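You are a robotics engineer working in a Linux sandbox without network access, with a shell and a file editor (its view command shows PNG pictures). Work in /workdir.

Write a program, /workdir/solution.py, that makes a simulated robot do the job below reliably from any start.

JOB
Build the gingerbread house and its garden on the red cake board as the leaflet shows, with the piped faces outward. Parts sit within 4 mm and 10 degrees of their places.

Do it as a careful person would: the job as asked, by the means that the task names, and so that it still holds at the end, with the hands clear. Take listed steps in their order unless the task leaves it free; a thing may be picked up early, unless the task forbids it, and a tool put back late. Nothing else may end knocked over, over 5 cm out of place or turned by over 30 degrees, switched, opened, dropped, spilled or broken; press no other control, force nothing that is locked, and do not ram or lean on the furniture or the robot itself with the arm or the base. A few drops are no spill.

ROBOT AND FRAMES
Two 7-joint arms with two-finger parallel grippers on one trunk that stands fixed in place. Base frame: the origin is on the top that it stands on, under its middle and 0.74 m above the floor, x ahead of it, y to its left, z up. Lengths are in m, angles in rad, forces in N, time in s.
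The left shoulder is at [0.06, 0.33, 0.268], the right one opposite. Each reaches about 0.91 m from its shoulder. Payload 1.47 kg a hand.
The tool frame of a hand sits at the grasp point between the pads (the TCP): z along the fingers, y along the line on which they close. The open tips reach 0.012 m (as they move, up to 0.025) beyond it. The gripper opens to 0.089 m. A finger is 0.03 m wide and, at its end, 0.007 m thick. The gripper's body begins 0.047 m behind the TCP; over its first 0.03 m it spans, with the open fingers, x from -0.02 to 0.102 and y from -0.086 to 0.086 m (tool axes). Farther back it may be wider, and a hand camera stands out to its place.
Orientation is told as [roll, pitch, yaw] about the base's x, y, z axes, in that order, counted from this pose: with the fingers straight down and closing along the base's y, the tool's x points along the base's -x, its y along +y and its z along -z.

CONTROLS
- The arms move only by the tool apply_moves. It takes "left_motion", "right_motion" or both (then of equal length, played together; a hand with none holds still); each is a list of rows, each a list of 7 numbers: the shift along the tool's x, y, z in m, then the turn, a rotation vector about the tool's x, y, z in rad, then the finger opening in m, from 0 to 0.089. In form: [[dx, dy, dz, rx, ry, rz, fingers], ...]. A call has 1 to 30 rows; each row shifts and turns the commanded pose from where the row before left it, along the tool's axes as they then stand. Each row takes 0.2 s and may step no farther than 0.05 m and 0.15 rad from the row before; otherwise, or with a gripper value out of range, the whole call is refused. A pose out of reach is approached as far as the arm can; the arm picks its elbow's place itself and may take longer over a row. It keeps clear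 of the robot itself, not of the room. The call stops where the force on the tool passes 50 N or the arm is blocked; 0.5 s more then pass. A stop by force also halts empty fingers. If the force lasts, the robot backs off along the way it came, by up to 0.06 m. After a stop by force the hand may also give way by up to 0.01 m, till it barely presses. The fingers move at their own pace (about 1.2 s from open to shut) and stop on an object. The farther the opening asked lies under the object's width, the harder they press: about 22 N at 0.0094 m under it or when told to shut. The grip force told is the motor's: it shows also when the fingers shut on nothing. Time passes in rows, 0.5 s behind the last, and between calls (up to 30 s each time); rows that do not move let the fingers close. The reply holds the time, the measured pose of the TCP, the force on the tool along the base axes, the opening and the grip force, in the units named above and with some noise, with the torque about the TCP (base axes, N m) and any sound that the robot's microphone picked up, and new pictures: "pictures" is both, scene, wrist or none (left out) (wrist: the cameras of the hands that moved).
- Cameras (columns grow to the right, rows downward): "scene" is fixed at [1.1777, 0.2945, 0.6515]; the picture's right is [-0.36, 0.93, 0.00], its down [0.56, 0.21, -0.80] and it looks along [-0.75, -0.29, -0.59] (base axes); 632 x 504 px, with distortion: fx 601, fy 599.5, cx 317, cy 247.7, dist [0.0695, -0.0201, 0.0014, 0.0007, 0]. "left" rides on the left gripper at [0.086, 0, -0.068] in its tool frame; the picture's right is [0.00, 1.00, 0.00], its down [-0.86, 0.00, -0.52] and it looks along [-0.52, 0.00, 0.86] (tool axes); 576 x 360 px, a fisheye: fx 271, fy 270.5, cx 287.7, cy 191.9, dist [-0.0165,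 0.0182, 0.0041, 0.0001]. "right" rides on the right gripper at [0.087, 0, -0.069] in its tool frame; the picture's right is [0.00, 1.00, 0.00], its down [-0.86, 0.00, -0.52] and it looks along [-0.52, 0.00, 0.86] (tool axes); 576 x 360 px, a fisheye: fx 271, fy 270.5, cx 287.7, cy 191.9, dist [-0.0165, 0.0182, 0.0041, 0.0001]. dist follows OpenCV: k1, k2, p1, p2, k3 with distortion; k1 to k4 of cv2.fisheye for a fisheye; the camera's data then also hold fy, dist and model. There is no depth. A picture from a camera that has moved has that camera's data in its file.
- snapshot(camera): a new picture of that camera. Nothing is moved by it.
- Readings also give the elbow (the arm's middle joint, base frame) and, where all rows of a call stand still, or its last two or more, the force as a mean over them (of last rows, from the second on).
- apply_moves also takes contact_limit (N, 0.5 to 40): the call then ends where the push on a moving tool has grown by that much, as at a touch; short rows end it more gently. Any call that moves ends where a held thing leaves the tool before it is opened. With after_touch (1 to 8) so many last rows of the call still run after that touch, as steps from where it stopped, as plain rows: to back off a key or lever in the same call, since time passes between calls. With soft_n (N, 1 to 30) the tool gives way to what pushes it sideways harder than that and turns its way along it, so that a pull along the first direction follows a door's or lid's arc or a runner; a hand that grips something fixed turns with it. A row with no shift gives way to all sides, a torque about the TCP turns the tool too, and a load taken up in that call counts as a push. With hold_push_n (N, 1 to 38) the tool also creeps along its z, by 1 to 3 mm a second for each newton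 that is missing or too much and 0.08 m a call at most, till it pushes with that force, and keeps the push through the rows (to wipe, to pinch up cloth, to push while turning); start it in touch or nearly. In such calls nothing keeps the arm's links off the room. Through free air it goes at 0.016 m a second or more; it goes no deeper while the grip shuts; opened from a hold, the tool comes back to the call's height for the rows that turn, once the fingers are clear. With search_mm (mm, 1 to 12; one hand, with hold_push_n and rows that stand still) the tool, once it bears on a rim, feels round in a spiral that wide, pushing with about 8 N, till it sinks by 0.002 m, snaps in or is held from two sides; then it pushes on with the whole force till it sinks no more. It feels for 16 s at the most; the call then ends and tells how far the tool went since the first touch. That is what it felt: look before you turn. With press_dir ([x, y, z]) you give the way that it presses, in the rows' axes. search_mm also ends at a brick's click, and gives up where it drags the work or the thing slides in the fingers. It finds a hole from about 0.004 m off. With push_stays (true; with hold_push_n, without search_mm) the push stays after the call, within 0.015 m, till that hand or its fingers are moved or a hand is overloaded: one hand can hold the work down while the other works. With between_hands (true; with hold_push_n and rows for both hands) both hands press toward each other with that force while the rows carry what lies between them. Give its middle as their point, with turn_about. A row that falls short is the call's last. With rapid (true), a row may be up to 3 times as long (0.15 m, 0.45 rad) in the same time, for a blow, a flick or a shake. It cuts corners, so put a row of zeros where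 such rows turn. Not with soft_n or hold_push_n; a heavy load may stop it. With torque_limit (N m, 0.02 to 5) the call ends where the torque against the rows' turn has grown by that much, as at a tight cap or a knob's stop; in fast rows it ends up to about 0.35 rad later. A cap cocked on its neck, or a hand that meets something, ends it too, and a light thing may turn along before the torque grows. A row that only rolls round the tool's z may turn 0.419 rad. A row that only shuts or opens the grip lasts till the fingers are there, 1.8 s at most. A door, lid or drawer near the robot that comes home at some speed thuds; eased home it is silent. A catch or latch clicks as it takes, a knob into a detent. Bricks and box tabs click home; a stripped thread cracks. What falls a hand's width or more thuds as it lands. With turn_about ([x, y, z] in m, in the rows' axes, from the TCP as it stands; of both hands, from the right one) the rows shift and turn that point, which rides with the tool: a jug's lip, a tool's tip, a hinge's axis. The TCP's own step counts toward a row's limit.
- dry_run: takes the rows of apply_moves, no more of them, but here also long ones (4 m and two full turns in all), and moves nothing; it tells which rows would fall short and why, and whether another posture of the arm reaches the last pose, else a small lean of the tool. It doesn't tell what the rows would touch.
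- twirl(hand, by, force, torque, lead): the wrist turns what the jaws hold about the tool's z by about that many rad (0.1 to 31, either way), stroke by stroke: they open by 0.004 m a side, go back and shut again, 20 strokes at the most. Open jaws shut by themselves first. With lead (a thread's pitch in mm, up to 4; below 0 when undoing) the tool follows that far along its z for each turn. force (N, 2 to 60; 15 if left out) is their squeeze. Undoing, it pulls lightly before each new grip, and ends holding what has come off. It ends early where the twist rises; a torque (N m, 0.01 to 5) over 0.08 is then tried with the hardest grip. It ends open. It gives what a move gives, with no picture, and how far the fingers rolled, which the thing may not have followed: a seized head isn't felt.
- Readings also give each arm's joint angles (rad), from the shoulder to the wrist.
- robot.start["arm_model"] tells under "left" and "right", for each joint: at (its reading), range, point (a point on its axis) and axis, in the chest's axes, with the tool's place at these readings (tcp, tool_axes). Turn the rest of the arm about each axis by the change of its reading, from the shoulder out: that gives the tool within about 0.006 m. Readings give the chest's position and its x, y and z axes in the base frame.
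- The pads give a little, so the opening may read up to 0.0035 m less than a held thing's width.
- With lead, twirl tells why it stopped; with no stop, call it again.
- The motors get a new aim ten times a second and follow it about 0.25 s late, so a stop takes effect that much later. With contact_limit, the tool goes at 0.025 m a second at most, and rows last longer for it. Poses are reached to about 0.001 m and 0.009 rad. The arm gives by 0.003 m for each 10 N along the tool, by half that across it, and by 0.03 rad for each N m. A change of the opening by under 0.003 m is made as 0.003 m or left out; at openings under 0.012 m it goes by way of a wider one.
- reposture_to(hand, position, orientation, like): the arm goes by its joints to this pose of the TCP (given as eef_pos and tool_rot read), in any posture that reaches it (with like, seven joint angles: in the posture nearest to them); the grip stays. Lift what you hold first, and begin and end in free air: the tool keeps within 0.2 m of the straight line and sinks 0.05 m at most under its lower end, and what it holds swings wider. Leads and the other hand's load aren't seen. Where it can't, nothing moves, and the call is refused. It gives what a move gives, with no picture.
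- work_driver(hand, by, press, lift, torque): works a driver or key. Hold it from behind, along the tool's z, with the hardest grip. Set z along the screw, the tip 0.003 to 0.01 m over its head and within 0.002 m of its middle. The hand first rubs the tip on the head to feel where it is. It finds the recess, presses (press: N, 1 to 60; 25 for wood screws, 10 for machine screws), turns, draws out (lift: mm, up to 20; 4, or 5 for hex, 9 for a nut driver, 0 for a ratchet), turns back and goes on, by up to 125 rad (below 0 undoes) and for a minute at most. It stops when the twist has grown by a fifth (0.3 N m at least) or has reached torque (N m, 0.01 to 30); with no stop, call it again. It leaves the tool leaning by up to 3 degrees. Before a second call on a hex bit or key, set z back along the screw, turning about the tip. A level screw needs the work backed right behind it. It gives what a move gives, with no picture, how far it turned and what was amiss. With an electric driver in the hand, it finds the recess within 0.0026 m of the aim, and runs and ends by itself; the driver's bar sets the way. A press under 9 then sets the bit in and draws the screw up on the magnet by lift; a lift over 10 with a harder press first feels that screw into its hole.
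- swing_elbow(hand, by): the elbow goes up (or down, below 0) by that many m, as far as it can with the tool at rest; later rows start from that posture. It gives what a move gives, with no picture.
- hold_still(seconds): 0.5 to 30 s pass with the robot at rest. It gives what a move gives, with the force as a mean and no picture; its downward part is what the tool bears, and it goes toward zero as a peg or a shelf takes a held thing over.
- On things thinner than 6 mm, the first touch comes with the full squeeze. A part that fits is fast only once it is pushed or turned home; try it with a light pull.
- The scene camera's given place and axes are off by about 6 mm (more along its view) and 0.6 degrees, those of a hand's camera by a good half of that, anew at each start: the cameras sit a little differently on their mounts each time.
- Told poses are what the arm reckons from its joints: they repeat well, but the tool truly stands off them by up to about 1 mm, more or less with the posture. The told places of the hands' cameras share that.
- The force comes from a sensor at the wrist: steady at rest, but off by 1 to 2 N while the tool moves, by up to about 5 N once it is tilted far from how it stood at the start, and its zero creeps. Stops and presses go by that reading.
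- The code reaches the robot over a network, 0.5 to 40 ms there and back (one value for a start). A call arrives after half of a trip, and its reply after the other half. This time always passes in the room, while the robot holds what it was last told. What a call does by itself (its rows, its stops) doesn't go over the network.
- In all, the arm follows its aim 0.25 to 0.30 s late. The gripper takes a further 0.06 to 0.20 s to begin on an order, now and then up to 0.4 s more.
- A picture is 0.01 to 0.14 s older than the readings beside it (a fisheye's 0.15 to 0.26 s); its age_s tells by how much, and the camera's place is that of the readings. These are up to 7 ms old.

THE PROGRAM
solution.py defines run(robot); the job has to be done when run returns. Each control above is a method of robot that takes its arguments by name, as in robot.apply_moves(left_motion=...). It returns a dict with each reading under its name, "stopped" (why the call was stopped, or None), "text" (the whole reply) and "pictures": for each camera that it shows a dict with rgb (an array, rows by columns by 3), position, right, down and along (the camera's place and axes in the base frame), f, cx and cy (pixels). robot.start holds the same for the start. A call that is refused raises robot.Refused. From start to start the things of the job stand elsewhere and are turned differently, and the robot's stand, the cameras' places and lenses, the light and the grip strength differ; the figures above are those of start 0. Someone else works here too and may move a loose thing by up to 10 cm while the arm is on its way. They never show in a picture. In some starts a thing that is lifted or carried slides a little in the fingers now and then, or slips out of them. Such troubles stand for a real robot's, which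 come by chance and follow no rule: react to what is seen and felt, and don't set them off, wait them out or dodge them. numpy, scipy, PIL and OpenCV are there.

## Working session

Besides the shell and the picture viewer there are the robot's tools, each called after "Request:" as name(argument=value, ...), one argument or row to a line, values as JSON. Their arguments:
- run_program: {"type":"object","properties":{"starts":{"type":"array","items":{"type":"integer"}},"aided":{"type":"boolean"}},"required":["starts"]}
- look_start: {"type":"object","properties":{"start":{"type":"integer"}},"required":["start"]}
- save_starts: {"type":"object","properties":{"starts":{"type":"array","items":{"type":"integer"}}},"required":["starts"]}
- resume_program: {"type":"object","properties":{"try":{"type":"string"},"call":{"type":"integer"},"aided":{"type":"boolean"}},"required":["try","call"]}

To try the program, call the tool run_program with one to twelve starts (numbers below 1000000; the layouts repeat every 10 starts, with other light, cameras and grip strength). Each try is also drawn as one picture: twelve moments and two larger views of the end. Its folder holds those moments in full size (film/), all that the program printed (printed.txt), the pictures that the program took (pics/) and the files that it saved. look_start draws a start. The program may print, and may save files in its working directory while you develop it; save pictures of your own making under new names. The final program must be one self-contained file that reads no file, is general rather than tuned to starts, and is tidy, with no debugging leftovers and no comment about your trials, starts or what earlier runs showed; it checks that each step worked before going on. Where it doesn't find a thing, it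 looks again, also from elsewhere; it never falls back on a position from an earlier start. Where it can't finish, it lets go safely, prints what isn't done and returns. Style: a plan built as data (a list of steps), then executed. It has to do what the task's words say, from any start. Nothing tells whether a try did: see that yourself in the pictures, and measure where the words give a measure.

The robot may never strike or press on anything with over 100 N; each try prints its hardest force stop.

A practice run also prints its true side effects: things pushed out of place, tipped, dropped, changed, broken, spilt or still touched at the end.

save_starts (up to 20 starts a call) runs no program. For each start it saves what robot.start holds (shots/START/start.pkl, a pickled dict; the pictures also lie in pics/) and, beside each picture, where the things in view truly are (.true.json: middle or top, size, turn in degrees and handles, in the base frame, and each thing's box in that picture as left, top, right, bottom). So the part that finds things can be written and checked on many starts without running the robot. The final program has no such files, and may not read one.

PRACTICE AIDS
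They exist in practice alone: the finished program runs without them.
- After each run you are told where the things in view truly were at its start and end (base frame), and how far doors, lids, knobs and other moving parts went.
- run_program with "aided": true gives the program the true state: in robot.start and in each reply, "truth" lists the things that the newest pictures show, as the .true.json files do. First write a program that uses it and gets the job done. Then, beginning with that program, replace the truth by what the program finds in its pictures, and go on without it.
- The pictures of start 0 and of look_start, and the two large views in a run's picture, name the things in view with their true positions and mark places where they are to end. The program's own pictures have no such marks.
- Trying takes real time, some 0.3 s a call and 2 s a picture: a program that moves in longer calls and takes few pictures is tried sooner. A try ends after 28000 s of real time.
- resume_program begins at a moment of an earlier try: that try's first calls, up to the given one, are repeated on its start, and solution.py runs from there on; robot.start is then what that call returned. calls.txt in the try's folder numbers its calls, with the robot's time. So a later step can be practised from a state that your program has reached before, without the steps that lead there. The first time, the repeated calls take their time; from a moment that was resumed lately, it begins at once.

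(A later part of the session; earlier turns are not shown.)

Request:
run_program(
  starts=[0,1,2,3,4,6],
  aided=true,
)

```text
start 0: the program ran to its end; ended at 46 s after 44 calls; force stops 0; side effects: none; picture: runs/006_start0/film.png
truly, at the start (base frame, m): red cake board middle [0.458, 0.094, 0.02], turned 45.0 degrees; gingerbread gable middle [0.217, 0.004, 0.058], turned 45.0 degrees; gingerbread gable middle [0.552, 0.334, 0.058], turned 45.0 degrees; gingerbread roof panel middle [0.262, -0.042, 0.043], turned 45.0 degrees; gingerbread roof panel middle [0.597, 0.288, 0.043], turned 45.0 degrees; gingerbread side panel middle [0.329, -0.067, 0.036], turned 45.0 degrees; gingerbread side panel middle [0.621, 0.22, 0.036], turned 45.0 degrees; chocolate door middle [0.187, -0.116, 0.033], turned 45.0 degrees; forked tree biscuit middle [0.258, -0.137, 0.043], turned 45.0 degrees; pointed tree biscuit middle [0.311, -0.177, 0.052], turned 45.0 degrees; gingerbread fence middle [0.378, -0.11, 0.026], turned 45.0 degrees; forked tree biscuit middle [0.693, 0.29, 0.043], turned 45.0 degrees; pointed tree biscuit middle [0.731, 0.237, 0.052], turned 45.0 degrees; gingerbread fence middle [0.663, 0.17, 0.026], turned 45.0 degrees; wafer roll middle [0.573, -0.023, 0.019], turned -45.0 degrees; yellow fruit drop middle [0.431, -0.149, 0.021], turned 45.0 degrees
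truly, at the end (base frame, m): red cake board middle [0.458, 0.094, 0.02], turned 45.0 degrees; gingerbread gable middle [0.217, 0.004, 0.058], turned 45.0 degrees; gingerbread gable middle [0.552, 0.334, 0.058], turned 45.0 degrees; gingerbread roof panel middle [0.262, -0.042, 0.043], turned 45.0 degrees; gingerbread roof panel middle [0.597, 0.288, 0.043], turned 45.0 degrees; gingerbread side panel middle [0.329, -0.067, 0.036], turned 45.0 degrees; gingerbread side panel middle [0.621, 0.22, 0.036], turned 45.0 degrees; chocolate door middle [0.187, -0.116, 0.033], turned 45.0 degrees; forked tree biscuit middle [0.258, -0.137, 0.043], turned 45.0 degrees; pointed tree biscuit middle [0.311, -0.177, 0.052], turned 45.0 degrees; gingerbread fence middle [0.378, -0.11, 0.026], turned 45.0 degrees; forked tree biscuit middle [0.693, 0.29, 0.043], turned 45.0 degrees; pointed tree biscuit middle [0.731, 0.237, 0.052], turned 45.0 degrees; gingerbread fence middle [0.663, 0.17, 0.026], turned 45.0 degrees; wafer roll middle [0.573, -0.023, 0.019], turned -45.0 degrees; yellow fruit drop middle [0.431, -0.149, 0.021], turned 45.0 degrees
 [ 0.24  0.17 -0.22] 6.5 2.0
[0.2, 0, 0, 0, 0, 0] 1 err [-0.7  0.3  0.8] [ 0.24  0.17 -0.22] 7.2 1.1
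[0.2, 0, 0, 0, 0, 0] 1 err [-0.2 -0.2  0.6] [ 0.24  0.17 -0.22] 8.0 1.1
[0.2, 0, 0, 0, 0, 0] 1 err [-0.4 -0.2  0.6] [ 0.24  0.17 -0.22] 8.8 1.1
[-0.2, 0, 0, 0, 0, 0] 1 err [-0.2 -0.2  0.6] [ 0.24  0.17 -0.22] 9.6 1.2
[-0.2, 0, 0, 0, 0, 0] 1 err [ 0.  -0.2  0.6] [ 0.24  0.17 -0.22] 10.4 1.3
[-0.2, 0, 0, 0, 0, 0] 1 err [ 0.2 -0.3  0.6] [ 0.24  0.17 -0.22] 11.2 1.1
[-0.2, 0, 0, 0, 0, 0] 1 err [-0.1  0.1 -0.3] [ 0.24  0.17 -0.22] 11.9 1.9
[-0.2, 0, 0, 0, 0, 0] 1 err [-0.   0.1 -0.4] [ 0.24  0.17 -0.22] 12.7 1.0
[-0.2, 0, 0, 0, 0, 0] 1 err [ 0.2  0.1 -0.4] [ 0.24  0.17 -0.22] 13.5 1.1
[0, 0.5, 0, 0, 0, 0] 1 err [ 0.2 -0.4 -0.4] [ 0.24  0.17 -0.22] 14.3 1.1
[0, 0.5, 0, 0, 0, 0] 1 err [-0.   0.7 -0.2] [ 0.24  0.17 -0.22] 15.1 1.1
[0, 0.5, 0, 0, 0, 0] 1 err [-0.   0.1 -0.2] [ 0.24  0.17 -0.22] 15.8 1.1
[0, 0, 2, 0, 0, 0] 1 err [-0.1  0.1 -0.1] [ 0.24  0.17 -0.22] 16.6 1.0
[0, 0, 2, 0, 0, 0] 1 err [-0.2  0.1 -0.3] [ 0.24  0.17 -0.22] 17.4 2.1
[0, 0, 2, 0, 0, 0] 1 err [-0.   0.1  0.1] [ 0.3   0.17 -0.22] 18.2 1.1
[0, 0, 2, 0, 0, 0] 1 err [-0.   0.2  0.4] [ 0.3   0.17 -0.22] 19.0 1.0
[0, 0, 2, 0, 0, 0] 1 err [-0.1  0.3  0.5] [ 0.3   0.17 -0.22] 19.8 1.3
[0, 0, 2, 0, 0, 0] 1 err [-0.4  0.2  0.6] [ 0.3   0.17 -0.22] 20.5 1.0
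[0, 0, 2, 0, 0, 0] 5 err [ 0.4 -0.3  0.3] [ 0.3   0.17 -0.22] 22.1 1.8
[0, 0, 2, 0, 0, 0] 5 err [ 0.1  0.1 -0.5] [ 0.24  0.17 -0.22] 23.7 4.1
[0, 0, 2, 0, 0, 0] 5 err [ 0.1  0.3 -0.1] [ 0.24  0.17 -0.22] 25.3 2.4
[0, 0, -10, 0, 0, 0] 1 err [ 0.3 -0.   0.3] [ 0.24  0.17 -0.22] 26.1 1.1
[0, 0, -10, 0, 0, 0] 1 err [ 0.3 -0.2  0.2] [ 0.3   0.17 -0.22] 26.9 1.5
[0, 0, -10, 0, 0, 0] 1 err [-0.2 -0.2 -0.3] [ 0.24  0.17 -0.22] 27.6 1.0
[0, 0, 2, 0, 0, 0] 3 err [-0.3  0.2  0.3] [ 0.3   0.17 -0.22] 28.8 2.5
[0, 0, 2, 0, 0, 0] 3 err [-0.1  0.3 -0. ] [ 0.3   0.17 -0.22] 30.0 2.0
[0, 0, 2, 0, 0, 0] 3 err [-0.2  0.2 -0.4] [ 0.24  0.17 -0.22] 31.2 2.0
[0, 0, 0, 0, 0, 0.2] 1 err [ 0.   0.2 -0.4] [-0.04 -0.29  0.1 ] 32.0 1.2
[0, 0, 0, 0, 0, 0.2] 1 err [-0.1  0.2 -0.4] [-0.04 -0.29 -0.1 ] 32.8 1.2
[0, 0, 0, 0, 0, 0.2] 1 err [-0.1  0.2 -0.4] [-0.1  -0.23  0.21] 33.5 2.5
[0, 0, 0, 0, 0, 0.2] 1 err [-0.1  0.2 -0.3] [-0.1  -0.23  0.01] 34.3 1.1
[3, 0, 0, 0, 0, 3] 20 err [0.6 0.2 0.3] [-0.06 -0.27 -0.17] 38.9 7.2
6.664286375045776
2.430042028427124
1.9015843868255615
4.8029797077178955
[0, 0, 0, 0, 0, 0] 1 err [0.5 0.3 0.3] [-0.06 -0.21 -0.17] 45.9 6.1
1798077580.4785273

start 1: the program ran to its end; ended at 43 s after 44 calls; force stops 0; side effects: none; picture: runs/006_start1/film.png
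truly, at the start (base frame, m): red cake board middle [0.417, 0.03, 0.02], turned 44.0 degrees; gingerbread gable middle [0.175, -0.056, 0.058], turned 44.0 degrees; gingerbread gable middle [0.515, 0.268, 0.058], turned 44.0 degrees; gingerbread roof panel middle [0.219, -0.103, 0.043], turned 44.0 degrees; gingerbread roof panel middle [0.56, 0.221, 0.043], turned 44.0 degrees; gingerbread side panel middle [0.286, -0.13, 0.036], turned 44.0 degrees; gingerbread side panel middle [0.583, 0.153, 0.036], turned 44.0 degrees; chocolate door middle [0.143, -0.176, 0.033], turned 44.0 degrees; forked tree biscuit middle [0.213, -0.199, 0.043], turned 44.0 degrees; pointed tree biscuit middle [0.266, -0.239, 0.052], turned 44.0 degrees; gingerbread fence middle [0.334, -0.173, 0.026], turned 44.0 degrees; forked tree biscuit middle [0.655, 0.222, 0.043], turned 44.0 degrees; pointed tree biscuit middle [0.693, 0.168, 0.052], turned 44.0 degrees; gingerbread fence middle [0.624, 0.103, 0.026], turned 44.0 degrees; wafer roll middle [0.531, -0.09, 0.019], turned -46.0 degrees; yellow fruit drop middle [0.386, -0.213, 0.021], turned 44.0 degrees
truly, at the end (base frame, m): red cake board middle [0.417, 0.03, 0.02], turned 44.0 degrees; gingerbread gable middle [0.175, -0.056, 0.058], turned 44.0 degrees; gingerbread gable middle [0.515, 0.268, 0.058], turned 44.0 degrees; gingerbread roof panel middle [0.219, -0.103, 0.043], turned 44.0 degrees; gingerbread roof panel middle [0.56, 0.221, 0.043], turned 44.0 degrees; gingerbread side panel middle [0.286, -0.13, 0.036], turned 44.0 degrees; gingerbread side panel middle [0.583, 0.153, 0.036], turned 44.0 degrees; chocolate door middle [0.143, -0.176, 0.033], turned 44.0 degrees; forked tree biscuit middle [0.213, -0.199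, 0.043], turned 44.0 degrees; pointed tree biscuit middle [0.266, -0.239, 0.052], turned 44.0 degrees; gingerbread fence middle [0.334, -0.173, 0.026], turned 44.0 degrees; forked tree biscuit middle [0.655, 0.222, 0.043], turned 44.0 degrees; pointed tree biscuit middle [0.693, 0.168, 0.052], turned 44.0 degrees; gingerbread fence middle [0.624, 0.103, 0.026], turned 44.0 degrees; wafer roll middle [0.531, -0.09, 0.019], turned -46.0 degrees; yellow fruit drop middle [0.386, -0.213, 0.021], turned 44.0 degrees
6  0.  -0.3] [ 0.2   0.23 -0.1 ] 5.6 0.9
[0.2, 0, 0, 0, 0, 0] 1 err [ 0.1 -0.3 -0.2] [ 0.2   0.23 -0.1 ] 6.3 2.1
[0.2, 0, 0, 0, 0, 0] 1 err [-0.1 -0.2 -0.3] [ 0.2   0.23 -0.1 ] 7.0 0.9
[0.2, 0, 0, 0, 0, 0] 1 err [ 0.4  0.6 -0.4] [ 0.2   0.23 -0.1 ] 7.8 0.9
[-0.2, 0, 0, 0, 0, 0] 1 err [ 0.5  0.5 -0.3] [ 0.2   0.23 -0.1 ] 8.5 1.0
[-0.2, 0, 0, 0, 0, 0] 1 err [ 0.7  0.5 -0.3] [ 0.2   0.23 -0.1 ] 9.2 1.3
[-0.2, 0, 0, 0, 0, 0] 1 err [-0.6  0.2  0. ] [ 0.2   0.23 -0.22] 10.0 1.0
[-0.2, 0, 0, 0, 0, 0] 1 err [-0.4  0.1  0. ] [ 0.2   0.23 -0.1 ] 10.7 0.9
[-0.2, 0, 0, 0, 0, 0] 1 err [-0.2  0.1  0. ] [ 0.2   0.23 -0.1 ] 11.4 1.8
[-0.2, 0, 0, 0, 0, 0] 1 err [-0.   0.1  0. ] [ 0.2   0.23 -0.1 ] 12.2 1.1
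[0, 0.5, 0, 0, 0, 0] 1 err [-0.  -0.4  0. ] [ 0.2   0.23 -0.1 ] 12.9 1.0
[0, 0.5, 0, 0, 0, 0] 1 err [0.7 0.1 0. ] [ 0.2   0.23 -0.1 ] 13.6 1.0
[0, 0.5, 0, 0, 0, 0] 1 err [-0.1  0.3 -0.3] [ 0.2   0.23 -0.22] 14.4 1.1
[0, 0, 2, 0, 0, 0] 1 err [-0.5 -0.1 -0.2] [ 0.2   0.23 -0.1 ] 15.1 1.0
[0, 0, 2, 0, 0, 0] 1 err [-0.4 -0.  -0.2] [ 0.2   0.23 -0.1 ] 15.8 1.0
[0, 0, 2, 0, 0, 0] 1 err [-0.3 -0.1  0.1] [ 0.2   0.23 -0.1 ] 16.6 2.1
[0, 0, 2, 0, 0, 0] 1 err [-0.4 -0.2  0.1] [ 0.2   0.23 -0.1 ] 17.3 1.1
[0, 0, 2, 0, 0, 0] 1 err [-0.1  0.  -0.4] [ 0.2   0.23 -0.1 ] 18.0 1.0
[0, 0, 2, 0, 0, 0] 1 err [-0.3 -0.1 -0.2] [ 0.2   0.23 -0.1 ] 18.8 1.0
[0, 0, 2, 0, 0, 0] 5 err [-0.3  0.1  0.2] [ 0.2   0.23 -0.22] 20.3 2.0
[0, 0, 2, 0, 0, 0] 5 err [-0.3 -0.1  0.2] [ 0.2   0.23 -0.1 ] 21.8 2.2
[0, 0, 2, 0, 0, 0] 5 err [-0.6  0.3 -0.3] [ 0.2   0.23 -0.1 ] 23.4 3.4
[0, 0, -10, 0, 0, 0] 1 err [-0.3 -0.2 -0.4] [ 0.2   0.11 -0.1 ] 24.1 1.7
[0, 0, -10, 0, 0, 0] 1 err [ 0.2  0.  -0.1] [ 0.2   0.11 -0.22] 24.8 1.2
[0, 0, -10, 0, 0, 0] 1 err [ 0.3  0.3 -0.2] [ 0.2   0.11 -0.22] 25.6 1.0
[0, 0, 2, 0, 0, 0] 3 err [0.1 0.1 0.4] [ 0.2   0.23 -0.1 ] 26.7 1.4
[0, 0, 2, 0, 0, 0] 3 err [0.  0.1 0.2] [ 0.2   0.23 -0.1 ] 27.8 2.0
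[0, 0, 2, 0, 0, 0] 3 err [-0.  -0.  -0.2] [ 0.2   0.23 -0.1 ] 29.0 2.7
[0, 0, 0, 0, 0, 0.2] 1 err [ 0.1  0.1 -0.1] [ 0.2   0.22 -0.3 ] 29.7 1.4
[0, 0, 0, 0, 0, 0.2] 1 err [ 0.1  0.1 -0.1] [0.2  0.17 0.01] 30.4 1.4
[0, 0, 0, 0, 0, 0.2] 1 err [ 0.1  0.1 -0.1] [ 0.2   0.17 -0.19] 31.2 1.0
[0, 0, 0, 0, 0, 0.2] 1 err [ 0.1  0.1 -0.1] [0.26 0.22 0.07] 31.9 1.1
[3, 0, 0, 0, 0, 3] 20 err [-0.2  0.6 -0.2] [ 0.11 -0.2  -0.11] 36.4 7.2
6.7298359870910645
2.805499792098999
1.8566193580627441
5.69244122505188
[0, 0, 0, 0, 0, 0] 1 err [ 0.2  0.5 -0. ] [ 0.23 -0.2  -0.11] 43.4 5.7
1798077581.732787

start 2: the program ran to its end; ended at 44 s after 44 calls; force stops 0; side effects: none; picture: runs/006_start2/film.png
truly, at the start (base frame, m): red cake board middle [0.414, 0.028, 0.02], turned 47.0 degrees; gingerbread gable middle [0.177, -0.073, 0.058], turned 47.0 degrees; gingerbread gable middle [0.498, 0.271, 0.058], turned 47.0 degrees; gingerbread roof panel middle [0.225, -0.117, 0.043], turned 47.0 degrees; gingerbread roof panel middle [0.545, 0.227, 0.043], turned 47.0 degrees; gingerbread side panel middle [0.293, -0.139, 0.036], turned 47.0 degrees; gingerbread side panel middle [0.572, 0.161, 0.036], turned 47.0 degrees; chocolate door middle [0.154, -0.194, 0.033], turned 47.0 degrees; forked tree biscuit middle [0.225, -0.213, 0.043], turned 47.0 degrees; pointed tree biscuit middle [0.279, -0.25, 0.052], turned 47.0 degrees; gingerbread fence middle [0.344, -0.18, 0.026], turned 47.0 degrees; forked tree biscuit middle [0.64, 0.234, 0.043], turned 47.0 degrees; pointed tree biscuit middle [0.681, 0.182, 0.052], turned 47.0 degrees; gingerbread fence middle [0.617, 0.113, 0.026], turned 47.0 degrees; wafer roll middle [0.535, -0.085, 0.019], turned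 -43.0 degrees; yellow fruit drop middle [0.398, -0.217, 0.021], turned 47.0 degrees
truly, at the end (base frame, m): red cake board middle [0.414, 0.028, 0.02], turned 47.0 degrees; gingerbread gable middle [0.177, -0.073, 0.058], turned 47.0 degrees; gingerbread gable middle [0.498, 0.271, 0.058], turned 47.0 degrees; gingerbread roof panel middle [0.225, -0.117, 0.043], turned 47.0 degrees; gingerbread roof panel middle [0.545, 0.227, 0.043], turned 47.0 degrees; gingerbread side panel middle [0.293, -0.139, 0.036], turned 47.0 degrees; gingerbread side panel middle [0.572, 0.161, 0.036], turned 47.0 degrees; chocolate door middle [0.154, -0.194, 0.033], turned 47.0 degrees; forked tree biscuit middle [0.225, -0.213, 0.043], turned 47.0 degrees; pointed tree biscuit middle [0.279, -0.25, 0.052], turned 47.0 degrees; gingerbread fence middle [0.344, -0.18, 0.026], turned 47.0 degrees; forked tree biscuit middle [0.64, 0.234, 0.043], turned 47.0 degrees; pointed tree biscuit middle [0.681, 0.182, 0.052], turned 47.0 degrees; gingerbread fence middle [0.617, 0.113, 0.026], turned 47.0 degrees; wafer roll middle [0.535, -0.085, 0.019], turned -43.0 degrees; yellow fruit drop middle [0.398, -0.217, 0.021], turned 47.0 degrees
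 0.2] [ 0.03  0.11 -0.05] 6.0 1.7
[0.2, 0, 0, 0, 0, 0] 1 err [-0.1 -0.   0.2] [ 0.03  0.11 -0.05] 6.7 1.0
[0.2, 0, 0, 0, 0, 0] 1 err [-0.3 -0.   0.2] [ 0.03  0.11 -0.05] 7.4 0.8
[0.2, 0, 0, 0, 0, 0] 1 err [ 0.6 -0.1 -0.1] [ 0.03  0.11 -0.05] 8.1 0.9
[-0.2, 0, 0, 0, 0, 0] 1 err [ 0.6 -0.3 -0.1] [ 0.03  0.11 -0.05] 8.9 0.9
[-0.2, 0, 0, 0, 0, 0] 1 err [-0.  -0.1  0. ] [ 0.03  0.11 -0.05] 9.6 0.9
[-0.2, 0, 0, 0, 0, 0] 1 err [ 0.2 -0.1  0. ] [ 0.03  0.11 -0.05] 10.3 0.8
[-0.2, 0, 0, 0, 0, 0] 1 err [ 0.4 -0.1  0. ] [ 0.03  0.11 -0.05] 11.0 1.6
[-0.2, 0, 0, 0, 0, 0] 1 err [ 0.6 -0.1  0. ] [ 0.03  0.11 -0.05] 11.7 0.9
[-0.2, 0, 0, 0, 0, 0] 1 err [ 0.8 -0.1  0. ] [ 0.03  0.11 -0.05] 12.5 1.0
[0, 0.5, 0, 0, 0, 0] 1 err [ 0.8 -0.6  0. ] [ 0.03  0.11 -0.05] 13.2 1.0
[0, 0.5, 0, 0, 0, 0] 1 err [-0.2  0.4  0.1] [ 0.03  0.11 -0.05] 13.9 0.9
[0, 0.5, 0, 0, 0, 0] 1 err [-0.2 -0.1  0.2] [ 0.03  0.11 -0.05] 14.6 1.0
[0, 0, 2, 0, 0, 0] 1 err [-0.1 -0.3 -0.6] [ 0.03  0.11 -0.05] 15.3 1.0
[0, 0, 2, 0, 0, 0] 1 err [-0.3 -0.4  0. ] [ 0.03  0.11 -0.05] 16.1 1.7
[0, 0, 2, 0, 0, 0] 1 err [-0.  -0.2 -0.1] [ 0.03  0.11 -0.05] 16.8 0.9
[0, 0, 2, 0, 0, 0] 1 err [-0.1 -0.3  0.2] [ 0.03  0.11 -0.05] 17.5 0.9
[0, 0, 2, 0, 0, 0] 1 err [-0.  -0.3  0.1] [ 0.03  0.11 -0.05] 18.2 1.0
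[0, 0, 2, 0, 0, 0] 1 err [-0.1 -0.4 -0.7] [ 0.03  0.11 -0.05] 18.9 1.0
[0, 0, 2, 0, 0, 0] 5 err [-0.1 -0.2 -0.1] [ 0.14  0.11 -0.05] 20.4 2.1
[0, 0, 2, 0, 0, 0] 5 err [-0.  -0.1 -0.5] [ 0.03  0.11 -0.05] 22.0 2.6
[0, 0, 2, 0, 0, 0] 5 err [-0.1  0.1  0. ] [ 0.03  0.11 -0.05] 23.5 2.0
[0, 0, -10, 0, 0, 0] 1 err [ 0.  -0.2 -0.6] [ 0.03 -0.   -0.05] 24.2 1.0
[0, 0, -10, 0, 0, 0] 1 err [ 0.2 -0.5 -0.3] [ 0.03  0.11 -0.05] 24.9 1.0
[0, 0, -10, 0, 0, 0] 1 err [ 0.7 -0.1  0.1] [ 0.03  0.11 -0.05] 25.6 1.0
[0, 0, 2, 0, 0, 0] 3 err [ 0.4 -0.1 -0.2] [ 0.03  0.11 -0.05] 26.8 2.1
[0, 0, 2, 0, 0, 0] 3 err [ 0.5 -0.   0.1] [ 0.14  0.11 -0.05] 27.9 1.3
[0, 0, 2, 0, 0, 0] 3 err [ 0.3 -0.   0. ] [ 0.03  0.11 -0.05] 29.0 1.4
[0, 0, 0, 0, 0, 0.2] 1 err [ 0.3  0.1 -0.1] [ 0.03  0.11 -0.25] 29.7 0.9
[0, 0, 0, 0, 0, 0.2] 1 err [ 0.3 -0.  -0.1] [0.03 0.11 0.07] 30.4 0.9
[0, 0, 0, 0, 0, 0.2] 1 err [ 0.3  0.1 -0.1] [ 0.03  0.11 -0.13] 31.2 1.0
[0, 0, 0, 0, 0, 0.2] 1 err [ 0.3  0.1 -0.1] [ 0.03  0.11 -0.33] 31.9 1.4
[3, 0, 0, 0, 0, 3] 20 err [0.1 0.2 0.6] [-0.   -0.26  0.12] 36.4 6.0
2.9462780952453613
1.270531415939331
1.3366749286651611
4.05525803565979
[0, 0, 0, 0, 0, 0] 1 err [0.1 0.1 0.5] [-0.   -0.26  0.12] 43.7 4.5
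1798077641.5922236

start 3: the program ran to its end; ended at 44 s after 44 calls; force stops 0; side effects: none; picture: runs/006_start3/film.png
truly, at the start (base frame, m): red cake board middle [0.42, 0.032, 0.02], turned 44.0 degrees; gingerbread gable middle [0.179, -0.057, 0.058], turned 44.0 degrees; gingerbread gable middle [0.515, 0.271, 0.058], turned 44.0 degrees; gingerbread roof panel middle [0.224, -0.103, 0.043], turned 44.0 degrees; gingerbread roof panel middle [0.561, 0.225, 0.043], turned 44.0 degrees; gingerbread side panel middle [0.291, -0.129, 0.036], turned 44.0 degrees; gingerbread side panel middle [0.584, 0.157, 0.036], turned 44.0 degrees; chocolate door middle [0.149, -0.177, 0.033], turned 44.0 degrees; forked tree biscuit middle [0.219, -0.199, 0.043], turned 44.0 degrees; pointed tree biscuit middle [0.272, -0.238, 0.052], turned 44.0 degrees; gingerbread fence middle [0.34, -0.172, 0.026], turned 44.0 degrees; forked tree biscuit middle [0.656, 0.227, 0.043], turned 44.0 degrees; pointed tree biscuit middle [0.694, 0.173, 0.052], turned 44.0 degrees; gingerbread fence middle [0.626, 0.107, 0.026], turned 44.0 degrees; wafer roll middle [0.535, -0.086, 0.019], turned -46.0 degrees; yellow fruit drop middle [0.392, -0.212, 0.021], turned 44.0 degrees
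truly, at the end (base frame, m): red cake board middle [0.42, 0.032, 0.02], turned 44.0 degrees; gingerbread gable middle [0.179, -0.057, 0.058], turned 44.0 degrees; gingerbread gable middle [0.515, 0.271, 0.058], turned 44.0 degrees; gingerbread roof panel middle [0.224, -0.103, 0.043], turned 44.0 degrees; gingerbread roof panel middle [0.561, 0.225, 0.043], turned 44.0 degrees; gingerbread side panel middle [0.291, -0.129, 0.036], turned 44.0 degrees; gingerbread side panel middle [0.584, 0.157, 0.036], turned 44.0 degrees; chocolate door middle [0.149, -0.177, 0.033], turned 44.0 degrees; forked tree biscuit middle [0.219, -0.199, 0.043], turned 44.0 degrees; pointed tree biscuit middle [0.272, -0.238, 0.052], turned 44.0 degrees; gingerbread fence middle [0.34, -0.172, 0.026], turned 44.0 degrees; forked tree biscuit middle [0.656, 0.227, 0.043], turned 44.0 degrees; pointed tree biscuit middle [0.694, 0.173, 0.052], turned 44.0 degrees; gingerbread fence middle [0.626, 0.107, 0.026], turned 44.0 degrees; wafer roll middle [0.535, -0.086, 0.019], turned -46.0 degrees; yellow fruit drop middle [0.392, -0.212, 0.021], turned 44.0 degrees
0] 1 err [0.2 0.5 0.3] [0.14 0.11 0.01] 4.9 1.0
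[0.2, 0, 0, 0, 0, 0] 1 err [-0.   0.5  0.3] [0.14 0.11 0.01] 5.7 1.4
[0.2, 0, 0, 0, 0, 0] 1 err [-0.2  0.5  0.3] [0.14 0.11 0.01] 6.4 2.0
[0.2, 0, 0, 0, 0, 0] 1 err [ 0.1 -0.1  0.3] [0.14 0.11 0.01] 7.2 1.0
[0.2, 0, 0, 0, 0, 0] 1 err [-0.2 -0.   0.2] [0.14 0.11 0.01] 7.9 1.1
[-0.2, 0, 0, 0, 0, 0] 1 err [-0.  -0.   0.2] [0.14 0.11 0.01] 8.7 1.2
[-0.2, 0, 0, 0, 0, 0] 1 err [ 0.2 -0.   0.2] [0.14 0.11 0.01] 9.4 1.0
[-0.2, 0, 0, 0, 0, 0] 1 err [ 0.4 -0.   0.2] [0.14 0.11 0.01] 10.2 1.1
[-0.2, 0, 0, 0, 0, 0] 1 err [-0.2  0.5  0.1] [0.14 0.11 0.01] 10.9 1.1
[-0.2, 0, 0, 0, 0, 0] 1 err [0.1 0.5 0.1] [0.14 0.11 0.01] 11.7 1.8
[-0.2, 0, 0, 0, 0, 0] 1 err [0.2 0.4 0.1] [0.14 0.11 0.01] 12.4 0.9
[0, 0.5, 0, 0, 0, 0] 1 err [ 0.2 -0.1  0.1] [0.14 0.11 0.01] 13.2 1.0
[0, 0.5, 0, 0, 0, 0] 1 err [ 0.2 -0.6  0.1] [0.14 0.11 0.01] 13.9 1.1
[0, 0.5, 0, 0, 0, 0] 1 err [0.  0.3 0.1] [0.14 0.11 0.01] 14.7 1.0
[0, 0, 2, 0, 0, 0] 1 err [-0.2  0.6  0.1] [ 0.14  0.11 -0.1 ] 15.4 1.0
[0, 0, 2, 0, 0, 0] 1 err [-0.1  0.2 -0.4] [0.14 0.11 0.01] 16.2 1.0
[0, 0, 2, 0, 0, 0] 1 err [-0.   0.1 -0.4] [0.14 0.11 0.01] 16.9 1.9
[0, 0, 2, 0, 0, 0] 1 err [ 0.1  0.1 -0.1] [0.14 0.23 0.01] 17.7 1.0
[0, 0, 2, 0, 0, 0] 1 err [ 0. -0.  0.] [0.14 0.11 0.01] 18.4 1.6
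[0, 0, 2, 0, 0, 0] 1 err [-0.1  0.2  0.2] [0.14 0.11 0.01] 19.2 1.0
[0, 0, 2, 0, 0, 0] 5 err [ 0.1 -0.3  0. ] [0.14 0.23 0.01] 20.8 2.6
[0, 0, 2, 0, 0, 0] 5 err [-0.5 -0.2 -0.5] [0.14 0.11 0.01] 22.3 2.5
[0, 0, 2, 0, 0, 0] 5 err [-0.4  0.1  0. ] [0.14 0.23 0.01] 23.9 3.9
[0, 0, -10, 0, 0, 0] 1 err [-0.2 -0.2  0.3] [0.14 0.11 0.01] 24.6 0.9
[0, 0, -10, 0, 0, 0] 1 err [-0.  -0.4  0.1] [0.14 0.11 0.01] 25.4 1.3
[0, 0, -10, 0, 0, 0] 1 err [ 0.1 -0.3 -0.6] [0.14 0.11 0.01] 26.1 1.3
[0, 0, 2, 0, 0, 0] 3 err [-0.1 -0.3 -0.2] [0.14 0.23 0.01] 27.3 1.4
[0, 0, 2, 0, 0, 0] 3 err [ 0.1 -0.   0. ] [0.14 0.11 0.01] 28.4 1.8
[0, 0, 2, 0, 0, 0] 3 err [0.1 0.3 0.1] [ 0.14  0.23 -0.1 ] 29.6 2.7
[0, 0, 0, 0, 0, 0.2] 1 err [-0.   0.3 -0.2] [ 0.14  0.11 -0.19] 30.3 1.1
[0, 0, 0, 0, 0, 0.2] 1 err [-0.1  0.2 -0.1] [0.15 0.11 0.07] 31.1 1.1
[0, 0, 0, 0, 0, 0.2] 1 err [-0.   0.3 -0.1] [ 0.15  0.11 -0.13] 31.8 1.6
[0, 0, 0, 0, 0, 0.2] 1 err [-0.   0.3 -0.1] [ 0.15  0.11 -0.33] 32.6 1.4
[3, 0, 0, 0, 0, 3] 20 err [ 0.4 -0.2 -0.2] [ 0.11 -0.09  0.06] 37.1 6.3
6.960489511489868
2.4078216552734375
2.2629270553588867
5.487585544586182
[0, 0, 0, 0, 0, 0] 1 err [ 0.3  0.  -0.4] [-0.   -0.09  0.06] 44.2 6.3
1798077580.2036817

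start 4: the program ran to its end; ended at 45 s after 44 calls; force stops 0; side effects: none; picture: runs/006_start4/film.png
truly, at the start (base frame, m): red cake board middle [0.462, 0.085, 0.02], turned 45.0 degrees; gingerbread gable middle [0.222, -0.007, 0.058], turned 45.0 degrees; gingerbread gable middle [0.553, 0.326, 0.058], turned 45.0 degrees; gingerbread roof panel middle [0.268, -0.053, 0.043], turned 45.0 degrees; gingerbread roof panel middle [0.599, 0.28, 0.043], turned 45.0 degrees; gingerbread side panel middle [0.335, -0.077, 0.036], turned 45.0 degrees; gingerbread side panel middle [0.624, 0.213, 0.036], turned 45.0 degrees; chocolate door middle [0.193, -0.127, 0.033], turned 45.0 degrees; forked tree biscuit middle [0.264, -0.148, 0.043], turned 45.0 degrees; pointed tree biscuit middle [0.317, -0.187, 0.052], turned 45.0 degrees; gingerbread fence middle [0.384, -0.12, 0.026], turned 45.0 degrees; forked tree biscuit middle [0.695, 0.284, 0.043], turned 45.0 degrees; pointed tree biscuit middle [0.734, 0.231, 0.052], turned 45.0 degrees; gingerbread fence middle [0.667, 0.164, 0.026], turned 45.0 degrees; wafer roll middle [0.579, -0.031, 0.019], turned -45.0 degrees; yellow fruit drop middle [0.437, -0.159, 0.021], turned 45.0 degrees
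truly, at the end (base frame, m): red cake board middle [0.462, 0.085, 0.02], turned 45.0 degrees; gingerbread gable middle [0.222, -0.007, 0.058], turned 45.0 degrees; gingerbread gable middle [0.553, 0.326, 0.058], turned 45.0 degrees; gingerbread roof panel middle [0.268, -0.053, 0.043], turned 45.0 degrees; gingerbread roof panel middle [0.599, 0.28, 0.043], turned 45.0 degrees; gingerbread side panel middle [0.335, -0.077, 0.036], turned 45.0 degrees; gingerbread side panel middle [0.624, 0.213, 0.036], turned 45.0 degrees; chocolate door middle [0.193, -0.127, 0.033], turned 45.0 degrees; forked tree biscuit middle [0.264, -0.148, 0.043], turned 45.0 degrees; pointed tree biscuit middle [0.317, -0.187, 0.052], turned 45.0 degrees; gingerbread fence middle [0.384, -0.12, 0.026], turned 45.0 degrees; forked tree biscuit middle [0.695, 0.284, 0.043], turned 45.0 degrees; pointed tree biscuit middle [0.734, 0.231, 0.052], turned 45.0 degrees; gingerbread fence middle [0.667, 0.164, 0.026], turned 45.0 degrees; wafer roll middle [0.579, -0.031, 0.019], turned -45.0 degrees; yellow fruit drop middle [0.437, -0.159, 0.021], turned 45.0 degrees
, 0] 1 err [-0.1  0.1  0.2] [ 0.14  0.08 -0.33] 5.7 1.2
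[0.2, 0, 0, 0, 0, 0] 1 err [-0.3  0.1  0.2] [ 0.14  0.08 -0.33] 6.5 2.2
[0.2, 0, 0, 0, 0, 0] 1 err [-0.5  0.1  0.2] [ 0.14  0.08 -0.33] 7.2 1.1
[0.2, 0, 0, 0, 0, 0] 1 err [ 0.3 -0.5  0.3] [ 0.14  0.08 -0.39] 8.0 1.0
[-0.2, 0, 0, 0, 0, 0] 1 err [ 0.4 -0.5  0.2] [ 0.14  0.08 -0.33] 8.8 1.1
[-0.2, 0, 0, 0, 0, 0] 1 err [ 0.7 -0.5  0.2] [ 0.14  0.08 -0.33] 9.5 1.1
[-0.2, 0, 0, 0, 0, 0] 1 err [-0.3  0.1  0.3] [ 0.14  0.08 -0.33] 10.3 0.9
[-0.2, 0, 0, 0, 0, 0] 1 err [0.1 0.2 0.4] [ 0.14  0.08 -0.33] 11.0 1.1
[-0.2, 0, 0, 0, 0, 0] 1 err [0.3 0.2 0.4] [ 0.14  0.08 -0.33] 11.8 1.9
[-0.2, 0, 0, 0, 0, 0] 1 err [0.5 0.2 0.4] [ 0.14  0.08 -0.33] 12.5 1.0
[0, 0.5, 0, 0, 0, 0] 1 err [ 0.5 -0.3  0.4] [ 0.14  0.08 -0.33] 13.3 0.9
[0, 0.5, 0, 0, 0, 0] 1 err [-0.5 -0.2 -0.6] [ 0.14  0.08 -0.33] 14.0 1.0
[0, 0.5, 0, 0, 0, 0] 1 err [ 0.3  0.3 -0.5] [ 0.14  0.08 -0.39] 14.8 1.1
[0, 0, 2, 0, 0, 0] 1 err [ 0.3  0.2 -0.1] [ 0.14  0.08 -0.39] 15.6 1.0
[0, 0, 2, 0, 0, 0] 1 err [0.3 0.3 0.1] [ 0.14  0.08 -0.39] 16.3 1.0
[0, 0, 2, 0, 0, 0] 1 err [0.3 0.  0.3] [ 0.14  0.08 -0.39] 17.1 2.2
[0, 0, 2, 0, 0, 0] 1 err [0.6 0.1 0.3] [ 0.14  0.08 -0.39] 17.8 1.0
[0, 0, 2, 0, 0, 0] 1 err [ 0.5 -0.1 -0.7] [ 0.14  0.08 -0.39] 18.6 1.6
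[0, 0, 2, 0, 0, 0] 1 err [ 0.6 -0.1 -0.6] [ 0.14  0.08 -0.39] 19.3 1.3
[0, 0, 2, 0, 0, 0] 5 err [0.4 0.2 0.1] [ 0.14  0.08 -0.39] 20.9 2.0
[0, 0, 2, 0, 0, 0] 5 err [0.2 0.  0. ] [ 0.14  0.08 -0.39] 22.4 2.4
[0, 0, 2, 0, 0, 0] 5 err [-0.   0.3 -0.5] [ 0.14  0.08 -0.33] 24.0 3.4
[0, 0, -10, 0, 0, 0] 1 err [ 0.1  0.3 -0.3] [ 0.14 -0.03 -0.05] 24.7 1.2
[0, 0, -10, 0, 0, 0] 1 err [0.2 0.2 0.3] [ 0.14 -0.03  0.07] 25.5 1.4
[0, 0, -10, 0, 0, 0] 1 err [0.7 0.  0.1] [ 0.14 -0.03  0.07] 26.2 1.0
[0, 0, 2, 0, 0, 0] 3 err [ 0.4  0.3 -0.4] [ 0.14 -0.03  0.07] 27.4 1.9
[0, 0, 2, 0, 0, 0] 3 err [ 0.  -0.  -0.4] [ 0.14 -0.03  0.07] 28.6 1.6
[0, 0, 2, 0, 0, 0] 3 err [ 0.3  0.3 -0.3] [ 0.14 -0.03  0.07] 29.7 2.8
[0, 0, 0, 0, 0, 0.2] 1 err [ 0.1  0.3 -0.4] [ 0.14 -0.03 -0.13] 30.5 1.2
[0, 0, 0, 0, 0, 0.2] 1 err [ 0.1  0.3 -0.4] [ 0.14 -0.03 -0.33] 31.2 1.4
[0, 0, 0, 0, 0, 0.2] 1 err [ 0.1  0.3 -0.4] [ 0.14 -0.03 -0.07] 32.0 1.1
[0, 0, 0, 0, 0, 0.2] 1 err [ 0.1  0.3 -0.4] [ 0.14 -0.04 -0.27] 32.7 1.3
[3, 0, 0, 0, 0, 3] 20 err [-0.3  0.2 -0.4] [-0.09 -0.08 -0.11] 37.3 6.0
5.653575897216797
2.769313097000122
1.903648853302002
5.066595077514648
[0, 0, 0, 0, 0, 0] 1 err [ 0.5 -0.1 -0.1] [-0.09 -0.08 -0.11] 44.6 4.2
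1798077574.9698992

start 6: the program ran to its end; ended at 44 s after 44 calls; force stops 0; side effects: none; picture: runs/006_start6/film.png
truly, at the start (base frame, m): red cake board middle [0.451, 0.049, 0.02], turned 45.0 degrees; gingerbread gable middle [0.211, -0.044, 0.058], turned 45.0 degrees; gingerbread gable middle [0.541, 0.291, 0.058], turned 45.0 degrees; gingerbread roof panel middle [0.258, -0.09, 0.043], turned 45.0 degrees; gingerbread roof panel middle [0.587, 0.245, 0.043], turned 45.0 degrees; gingerbread side panel middle [0.325, -0.114, 0.036], turned 45.0 degrees; gingerbread side panel middle [0.613, 0.178, 0.036], turned 45.0 degrees; chocolate door middle [0.184, -0.165, 0.033], turned 45.0 degrees; forked tree biscuit middle [0.255, -0.185, 0.043], turned 45.0 degrees; pointed tree biscuit middle [0.308, -0.224, 0.052], turned 45.0 degrees; gingerbread fence middle [0.375, -0.156, 0.026], turned 45.0 degrees; forked tree biscuit middle [0.683, 0.249, 0.043], turned 45.0 degrees; pointed tree biscuit middle [0.722, 0.197, 0.052], turned 45.0 degrees; gingerbread fence middle [0.655, 0.129, 0.026], turned 45.0 degrees; wafer roll middle [0.569, -0.066, 0.019], turned -45.0 degrees; yellow fruit drop middle [0.428, -0.195, 0.021], turned 45.0 degrees
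truly, at the end (base frame, m): red cake board middle [0.451, 0.049, 0.02], turned 45.0 degrees; gingerbread gable middle [0.211, -0.044, 0.058], turned 45.0 degrees; gingerbread gable middle [0.541, 0.291, 0.058], turned 45.0 degrees; gingerbread roof panel middle [0.258, -0.09, 0.043], turned 45.0 degrees; gingerbread roof panel middle [0.587, 0.245, 0.043], turned 45.0 degrees; gingerbread side panel middle [0.325, -0.114, 0.036], turned 45.0 degrees; gingerbread side panel middle [0.613, 0.178, 0.036], turned 45.0 degrees; chocolate door middle [0.184, -0.165, 0.033], turned 45.0 degrees; forked tree biscuit middle [0.255, -0.185, 0.043], turned 45.0 degrees; pointed tree biscuit middle [0.308, -0.224, 0.052], turned 45.0 degrees; gingerbread fence middle [0.375, -0.156, 0.026], turned 45.0 degrees; forked tree biscuit middle [0.683, 0.249, 0.043], turned 45.0 degrees; pointed tree biscuit middle [0.722, 0.197, 0.052], turned 45.0 degrees; gingerbread fence middle [0.655, 0.129, 0.026], turned 45.0 degrees; wafer roll middle [0.569, -0.066, 0.019], turned -45.0 degrees; yellow fruit drop middle [0.428, -0.195, 0.021], turned 45.0 degrees
1 err [-0.3 -0.1  0.4] [ 0.32  0.02 -0.22] 5.5 0.8
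[0.2, 0, 0, 0, 0, 0] 1 err [-0.5 -0.1  0.4] [ 0.32  0.02 -0.22] 6.3 2.8
[0.2, 0, 0, 0, 0, 0] 1 err [-0.7 -0.1  0.4] [ 0.32  0.02 -0.22] 7.0 1.6
[0.2, 0, 0, 0, 0, 0] 1 err [0.1 0.5 0.2] [ 0.32  0.02 -0.22] 7.7 1.2
[-0.2, 0, 0, 0, 0, 0] 1 err [0.3 0.5 0.2] [ 0.32  0.02 -0.22] 8.5 0.8
[-0.2, 0, 0, 0, 0, 0] 1 err [0.5 0.4 0.2] [ 0.32  0.02 -0.22] 9.2 1.0
[-0.2, 0, 0, 0, 0, 0] 1 err [-0.4 -0.1  0.5] [ 0.32  0.02 -0.22] 9.9 1.1
[-0.2, 0, 0, 0, 0, 0] 1 err [-0.2 -0.1  0.5] [ 0.32  0.02 -0.22] 10.7 0.9
[-0.2, 0, 0, 0, 0, 0] 1 err [ 0.  -0.1  0.5] [ 0.32  0.02 -0.22] 11.4 1.7
[-0.2, 0, 0, 0, 0, 0] 1 err [ 0.2 -0.1  0.5] [ 0.32  0.02 -0.22] 12.1 0.9
[0, 0.5, 0, 0, 0, 0] 1 err [-0.5  0.1  0.4] [ 0.32  0.02 -0.22] 12.9 0.9
[0, 0.5, 0, 0, 0, 0] 1 err [-0.5 -0.6  0.5] [ 0.32  0.02 -0.22] 13.6 1.0
[0, 0.5, 0, 0, 0, 0] 1 err [-0.5 -0.5  0.1] [ 0.32  0.03 -0.1 ] 14.3 1.0
[0, 0, 2, 0, 0, 0] 1 err [-0.4 -0.5  0.3] [ 0.32  0.02 -0.22] 15.1 1.0
[0, 0, 2, 0, 0, 0] 1 err [-0.2 -0.5  0.2] [ 0.32  0.14 -0.22] 15.8 0.9
[0, 0, 2, 0, 0, 0] 1 err [-0.2 -0.3 -0.2] [ 0.32  0.02 -0.22] 16.5 1.9
[0, 0, 2, 0, 0, 0] 1 err [-0.5 -0.2  0.1] [ 0.32  0.14 -0.22] 17.3 0.9
[0, 0, 2, 0, 0, 0] 1 err [-0.4 -0.2  0.5] [ 0.32  0.14 -0.22] 18.0 1.0
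[0, 0, 2, 0, 0, 0] 1 err [-0.4 -0.1 -0.1] [ 0.32  0.02 -0.22] 18.7 1.1
[0, 0, 2, 0, 0, 0] 5 err [-0.  -0.4  0.4] [ 0.32  0.14 -0.22] 20.3 1.9
[0, 0, 2, 0, 0, 0] 5 err [-0.2 -0.   0.6] [ 0.32  0.14 -0.22] 21.8 1.9
[0, 0, 2, 0, 0, 0] 5 err [-0.5  0.2  0.1] [ 0.32  0.02 -0.22] 23.3 2.7
[0, 0, -10, 0, 0, 0] 1 err [ 0.  -0.2  0.2] [ 0.2   0.03 -0.22] 24.1 1.0
[0, 0, -10, 0, 0, 0] 1 err [0.4 0.2 0.6] [ 0.32  0.02 -0.22] 24.8 1.1
[0, 0, -10, 0, 0, 0] 1 err [0.  0.3 0.3] [ 0.32  0.02 -0.22] 25.5 1.0
[0, 0, 2, 0, 0, 0] 3 err [-0.4  0.3 -0.3] [ 0.32  0.02 -0.22] 26.6 1.4
[0, 0, 2, 0, 0, 0] 3 err [0.4 0.3 0.3] [ 0.32  0.14 -0.22] 27.8 1.4
[0, 0, 2, 0, 0, 0] 3 err [-0.4  0.3 -0. ] [ 0.32  0.02 -0.22] 28.9 2.3
[0, 0, 0, 0, 0, 0.2] 1 err [-0.3  0.6 -0.1] [0.21 0.03 0.1 ] 29.7 1.1
[0, 0, 0, 0, 0, 0.2] 1 err [-0.3  0.4 -0. ] [ 0.32  0.03 -0.1 ] 30.5 1.0
[0, 0, 0, 0, 0, 0.2] 1 err [-0.3  0.4 -0. ] [ 0.32  0.03 -0.3 ] 31.2 0.9
[0, 0, 0, 0, 0, 0.2] 1 err [-0.3  0.3 -0. ] [0.32 0.03 0.07] 31.9 1.0
[3, 0, 0, 0, 0, 3] 20 err [ 0.1  0.1 -0.1] [ 0.2  -0.03 -0.06] 36.5 5.6
2.717953681945801
1.656510353088379
1.567551612854004
4.140432119369507
[0, 0, 0, 0, 0, 0] 1 err [ 0.1  0.1 -0.2] [ 0.08  0.02 -0.06] 43.8 4.7
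1798077639.0293794
```

```bash
cd /workdir; ls runs; cat runs/006_start0/printed.txt; for f in runs/0{06,07,08,09,10,11}_*/printed.txt; do head -1 $f; tail -1 $f; done
```

```text
002_start1
003_start0
004_start0
005_start0
006_start0
006_start1
006_start2
006_start3
006_start4
006_start6
/workdir/runs/006_start0 2 1798077492.6022892
[0, 0, 0, 0, 0, 0] 1 err [ 0.  0. -0.] [0. 0. 0.] 1.4 2.0
[10, 10, -20, 0, 0, 5] 3 err [ 0.1 -0.1  0.6] [ 0.3   0.06 -0.1 ] 2.6 1.6
[0, 0, 0, 0, 0, 0] 1 err [0.1 0.3 0.7] [ 0.24  0.17 -0.22] 3.3 1.0
[0, 0, 0, 0, 0, 0] 1 err [0.1 0.3 0.8] [ 0.24  0.17 -0.22] 4.1 1.1
[0.2, 0, 0, 0, 0, 0] 1 err [-0.1  0.3  0.8] [ 0.24  0.17 -0.22] 4.9 0.9
[0.2, 0, 0, 0, 0, 0] 1 err [-0.3  0.3  0.8] [ 0.24  0.17 -0.22] 5.7 1.0
[0.2, 0, 0, 0, 0, 0] 1 err [-0.5  0.3  0.8] [ 0.24  0.17 -0.22] 6.5 2.0
[0.2, 0, 0, 0, 0, 0] 1 err [-0.7  0.3  0.8] [ 0.24  0.17 -0.22] 7.2 1.1
[0.2, 0, 0, 0, 0, 0] 1 err [-0.2 -0.2  0.6] [ 0.24  0.17 -0.22] 8.0 1.1
[0.2, 0, 0, 0, 0, 0] 1 err [-0.4 -0.2  0.6] [ 0.24  0.17 -0.22] 8.8 1.1
[-0.2, 0, 0, 0, 0, 0] 1 err [-0.2 -0.2  0.6] [ 0.24  0.17 -0.22] 9.6 1.2
[-0.2, 0, 0, 0, 0, 0] 1 err [ 0.  -0.2  0.6] [ 0.24  0.17 -0.22] 10.4 1.3
[-0.2, 0, 0, 0, 0, 0] 1 err [ 0.2 -0.3  0.6] [ 0.24  0.17 -0.22] 11.2 1.1
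[-0.2, 0, 0, 0, 0, 0] 1 err [-0.1  0.1 -0.3] [ 0.24  0.17 -0.22] 11.9 1.9
[-0.2, 0, 0, 0, 0, 0] 1 err [-0.   0.1 -0.4] [ 0.24  0.17 -0.22] 12.7 1.0
[-0.2, 0, 0, 0, 0, 0] 1 err [ 0.2  0.1 -0.4] [ 0.24  0.17 -0.22] 13.5 1.1
[0, 0.5, 0, 0, 0, 0] 1 err [ 0.2 -0.4 -0.4] [ 0.24  0.17 -0.22] 14.3 1.1
[0, 0.5, 0, 0, 0, 0] 1 err [-0.   0.7 -0.2] [ 0.24  0.17 -0.22] 15.1 1.1
[0, 0.5, 0, 0, 0, 0] 1 err [-0.   0.1 -0.2] [ 0.24  0.17 -0.22] 15.8 1.1
[0, 0, 2, 0, 0, 0] 1 err [-0.1  0.1 -0.1] [ 0.24  0.17 -0.22] 16.6 1.0
[0, 0, 2, 0, 0, 0] 1 err [-0.2  0.1 -0.3] [ 0.24  0.17 -0.22] 17.4 2.1
[0, 0, 2, 0, 0, 0] 1 err [-0.   0.1  0.1] [ 0.3   0.17 -0.22] 18.2 1.1
[0, 0, 2, 0, 0, 0] 1 err [-0.   0.2  0.4] [ 0.3   0.17 -0.22] 19.0 1.0
[0, 0, 2, 0, 0, 0] 1 err [-0.1  0.3  0.5] [ 0.3   0.17 -0.22] 19.8 1.3
[0, 0, 2, 0, 0, 0] 1 err [-0.4  0.2  0.6] [ 0.3   0.17 -0.22] 20.5 1.0
[0, 0, 2, 0, 0, 0] 5 err [ 0.4 -0.3  0.3] [ 0.3   0.17 -0.22] 22.1 1.8
[0, 0, 2, 0, 0, 0] 5 err [ 0.1  0.1 -0.5] [ 0.24  0.17 -0.22] 23.7 4.1
[0, 0, 2, 0, 0, 0] 5 err [ 0.1  0.3 -0.1] [ 0.24  0.17 -0.22] 25.3 2.4
[0, 0, -10, 0, 0, 0] 1 err [ 0.3 -0.   0.3] [ 0.24  0.17 -0.22] 26.1 1.1
[0, 0, -10, 0, 0, 0] 1 err [ 0.3 -0.2  0.2] [ 0.3   0.17 -0.22] 26.9 1.5
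[0, 0, -10, 0, 0, 0] 1 err [-0.2 -0.2 -0.3] [ 0.24  0.17 -0.22] 27.6 1.0
[0, 0, 2, 0, 0, 0] 3 err [-0.3  0.2  0.3] [ 0.3   0.17 -0.22] 28.8 2.5
[0, 0, 2, 0, 0, 0] 3 err [-0.1  0.3 -0. ] [ 0.3   0.17 -0.22] 30.0 2.0
[0, 0, 2, 0, 0, 0] 3 err [-0.2  0.2 -0.4] [ 0.24  0.17 -0.22] 31.2 2.0
[0, 0, 0, 0, 0, 0.2] 1 err [ 0.   0.2 -0.4] [-0.04 -0.29  0.1 ] 32.0 1.2
[0, 0, 0, 0, 0, 0.2] 1 err [-0.1  0.2 -0.4] [-0.04 -0.29 -0.1 ] 32.8 1.2
[0, 0, 0, 0, 0, 0.2] 1 err [-0.1  0.2 -0.4] [-0.1  -0.23  0.21] 33.5 2.5
[0, 0, 0, 0, 0, 0.2] 1 err [-0.1  0.2 -0.3] [-0.1  -0.23  0.01] 34.3 1.1
[3, 0, 0, 0, 0, 3] 20 err [0.6 0.2 0.3] [-0.06 -0.27 -0.17] 38.9 7.2
6.664286375045776
2.430042028427124
1.9015843868255615
4.8029797077178955
[0, 0, 0, 0, 0, 0] 1 err [0.5 0.3 0.3] [-0.06 -0.21 -0.17] 45.9 6.1
1798077580.4785273
/workdir/runs/006_start0 2 1798077492.6022892
1798077580.4785273
/workdir/runs/006_start1 2 1798077496.753132
1798077581.732787
/workdir/runs/006_start2 2 1798077571.2244258
1798077641.5922236
/workdir/runs/006_start3 2 1798077494.1002655
1798077580.2036817
/workdir/runs/006_start4 2 1798077492.5939429
1798077574.9698992
/workdir/runs/006_start6 2 1798077567.9418855
1798077639.0293794head: cannot open 'runs/007_*/printed.txt' for reading: No such file or directory
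tail: cannot open 'runs/007_*/printed.txt' for reading: No such file or directory
head: cannot open 'runs/008_*/printed.txt' for reading: No such file or directory
tail: cannot open 'runs/008_*/printed.txt' for reading: No such file or directory
head: cannot open 'runs/009_*/printed.txt' for reading: No such file or directory
tail: cannot open 'runs/009_*/printed.txt' for reading: No such file or directory
head: cannot open 'runs/010_*/printed.txt' for reading: No such file or directory
tail: cannot open 'runs/010_*/printed.txt' for reading: No such file or directory
head: cannot open 'runs/011_*/printed.txt' for reading: No such file or directory
tail: cannot open 'runs/011_*/printed.txt' for reading: No such file or directory
```

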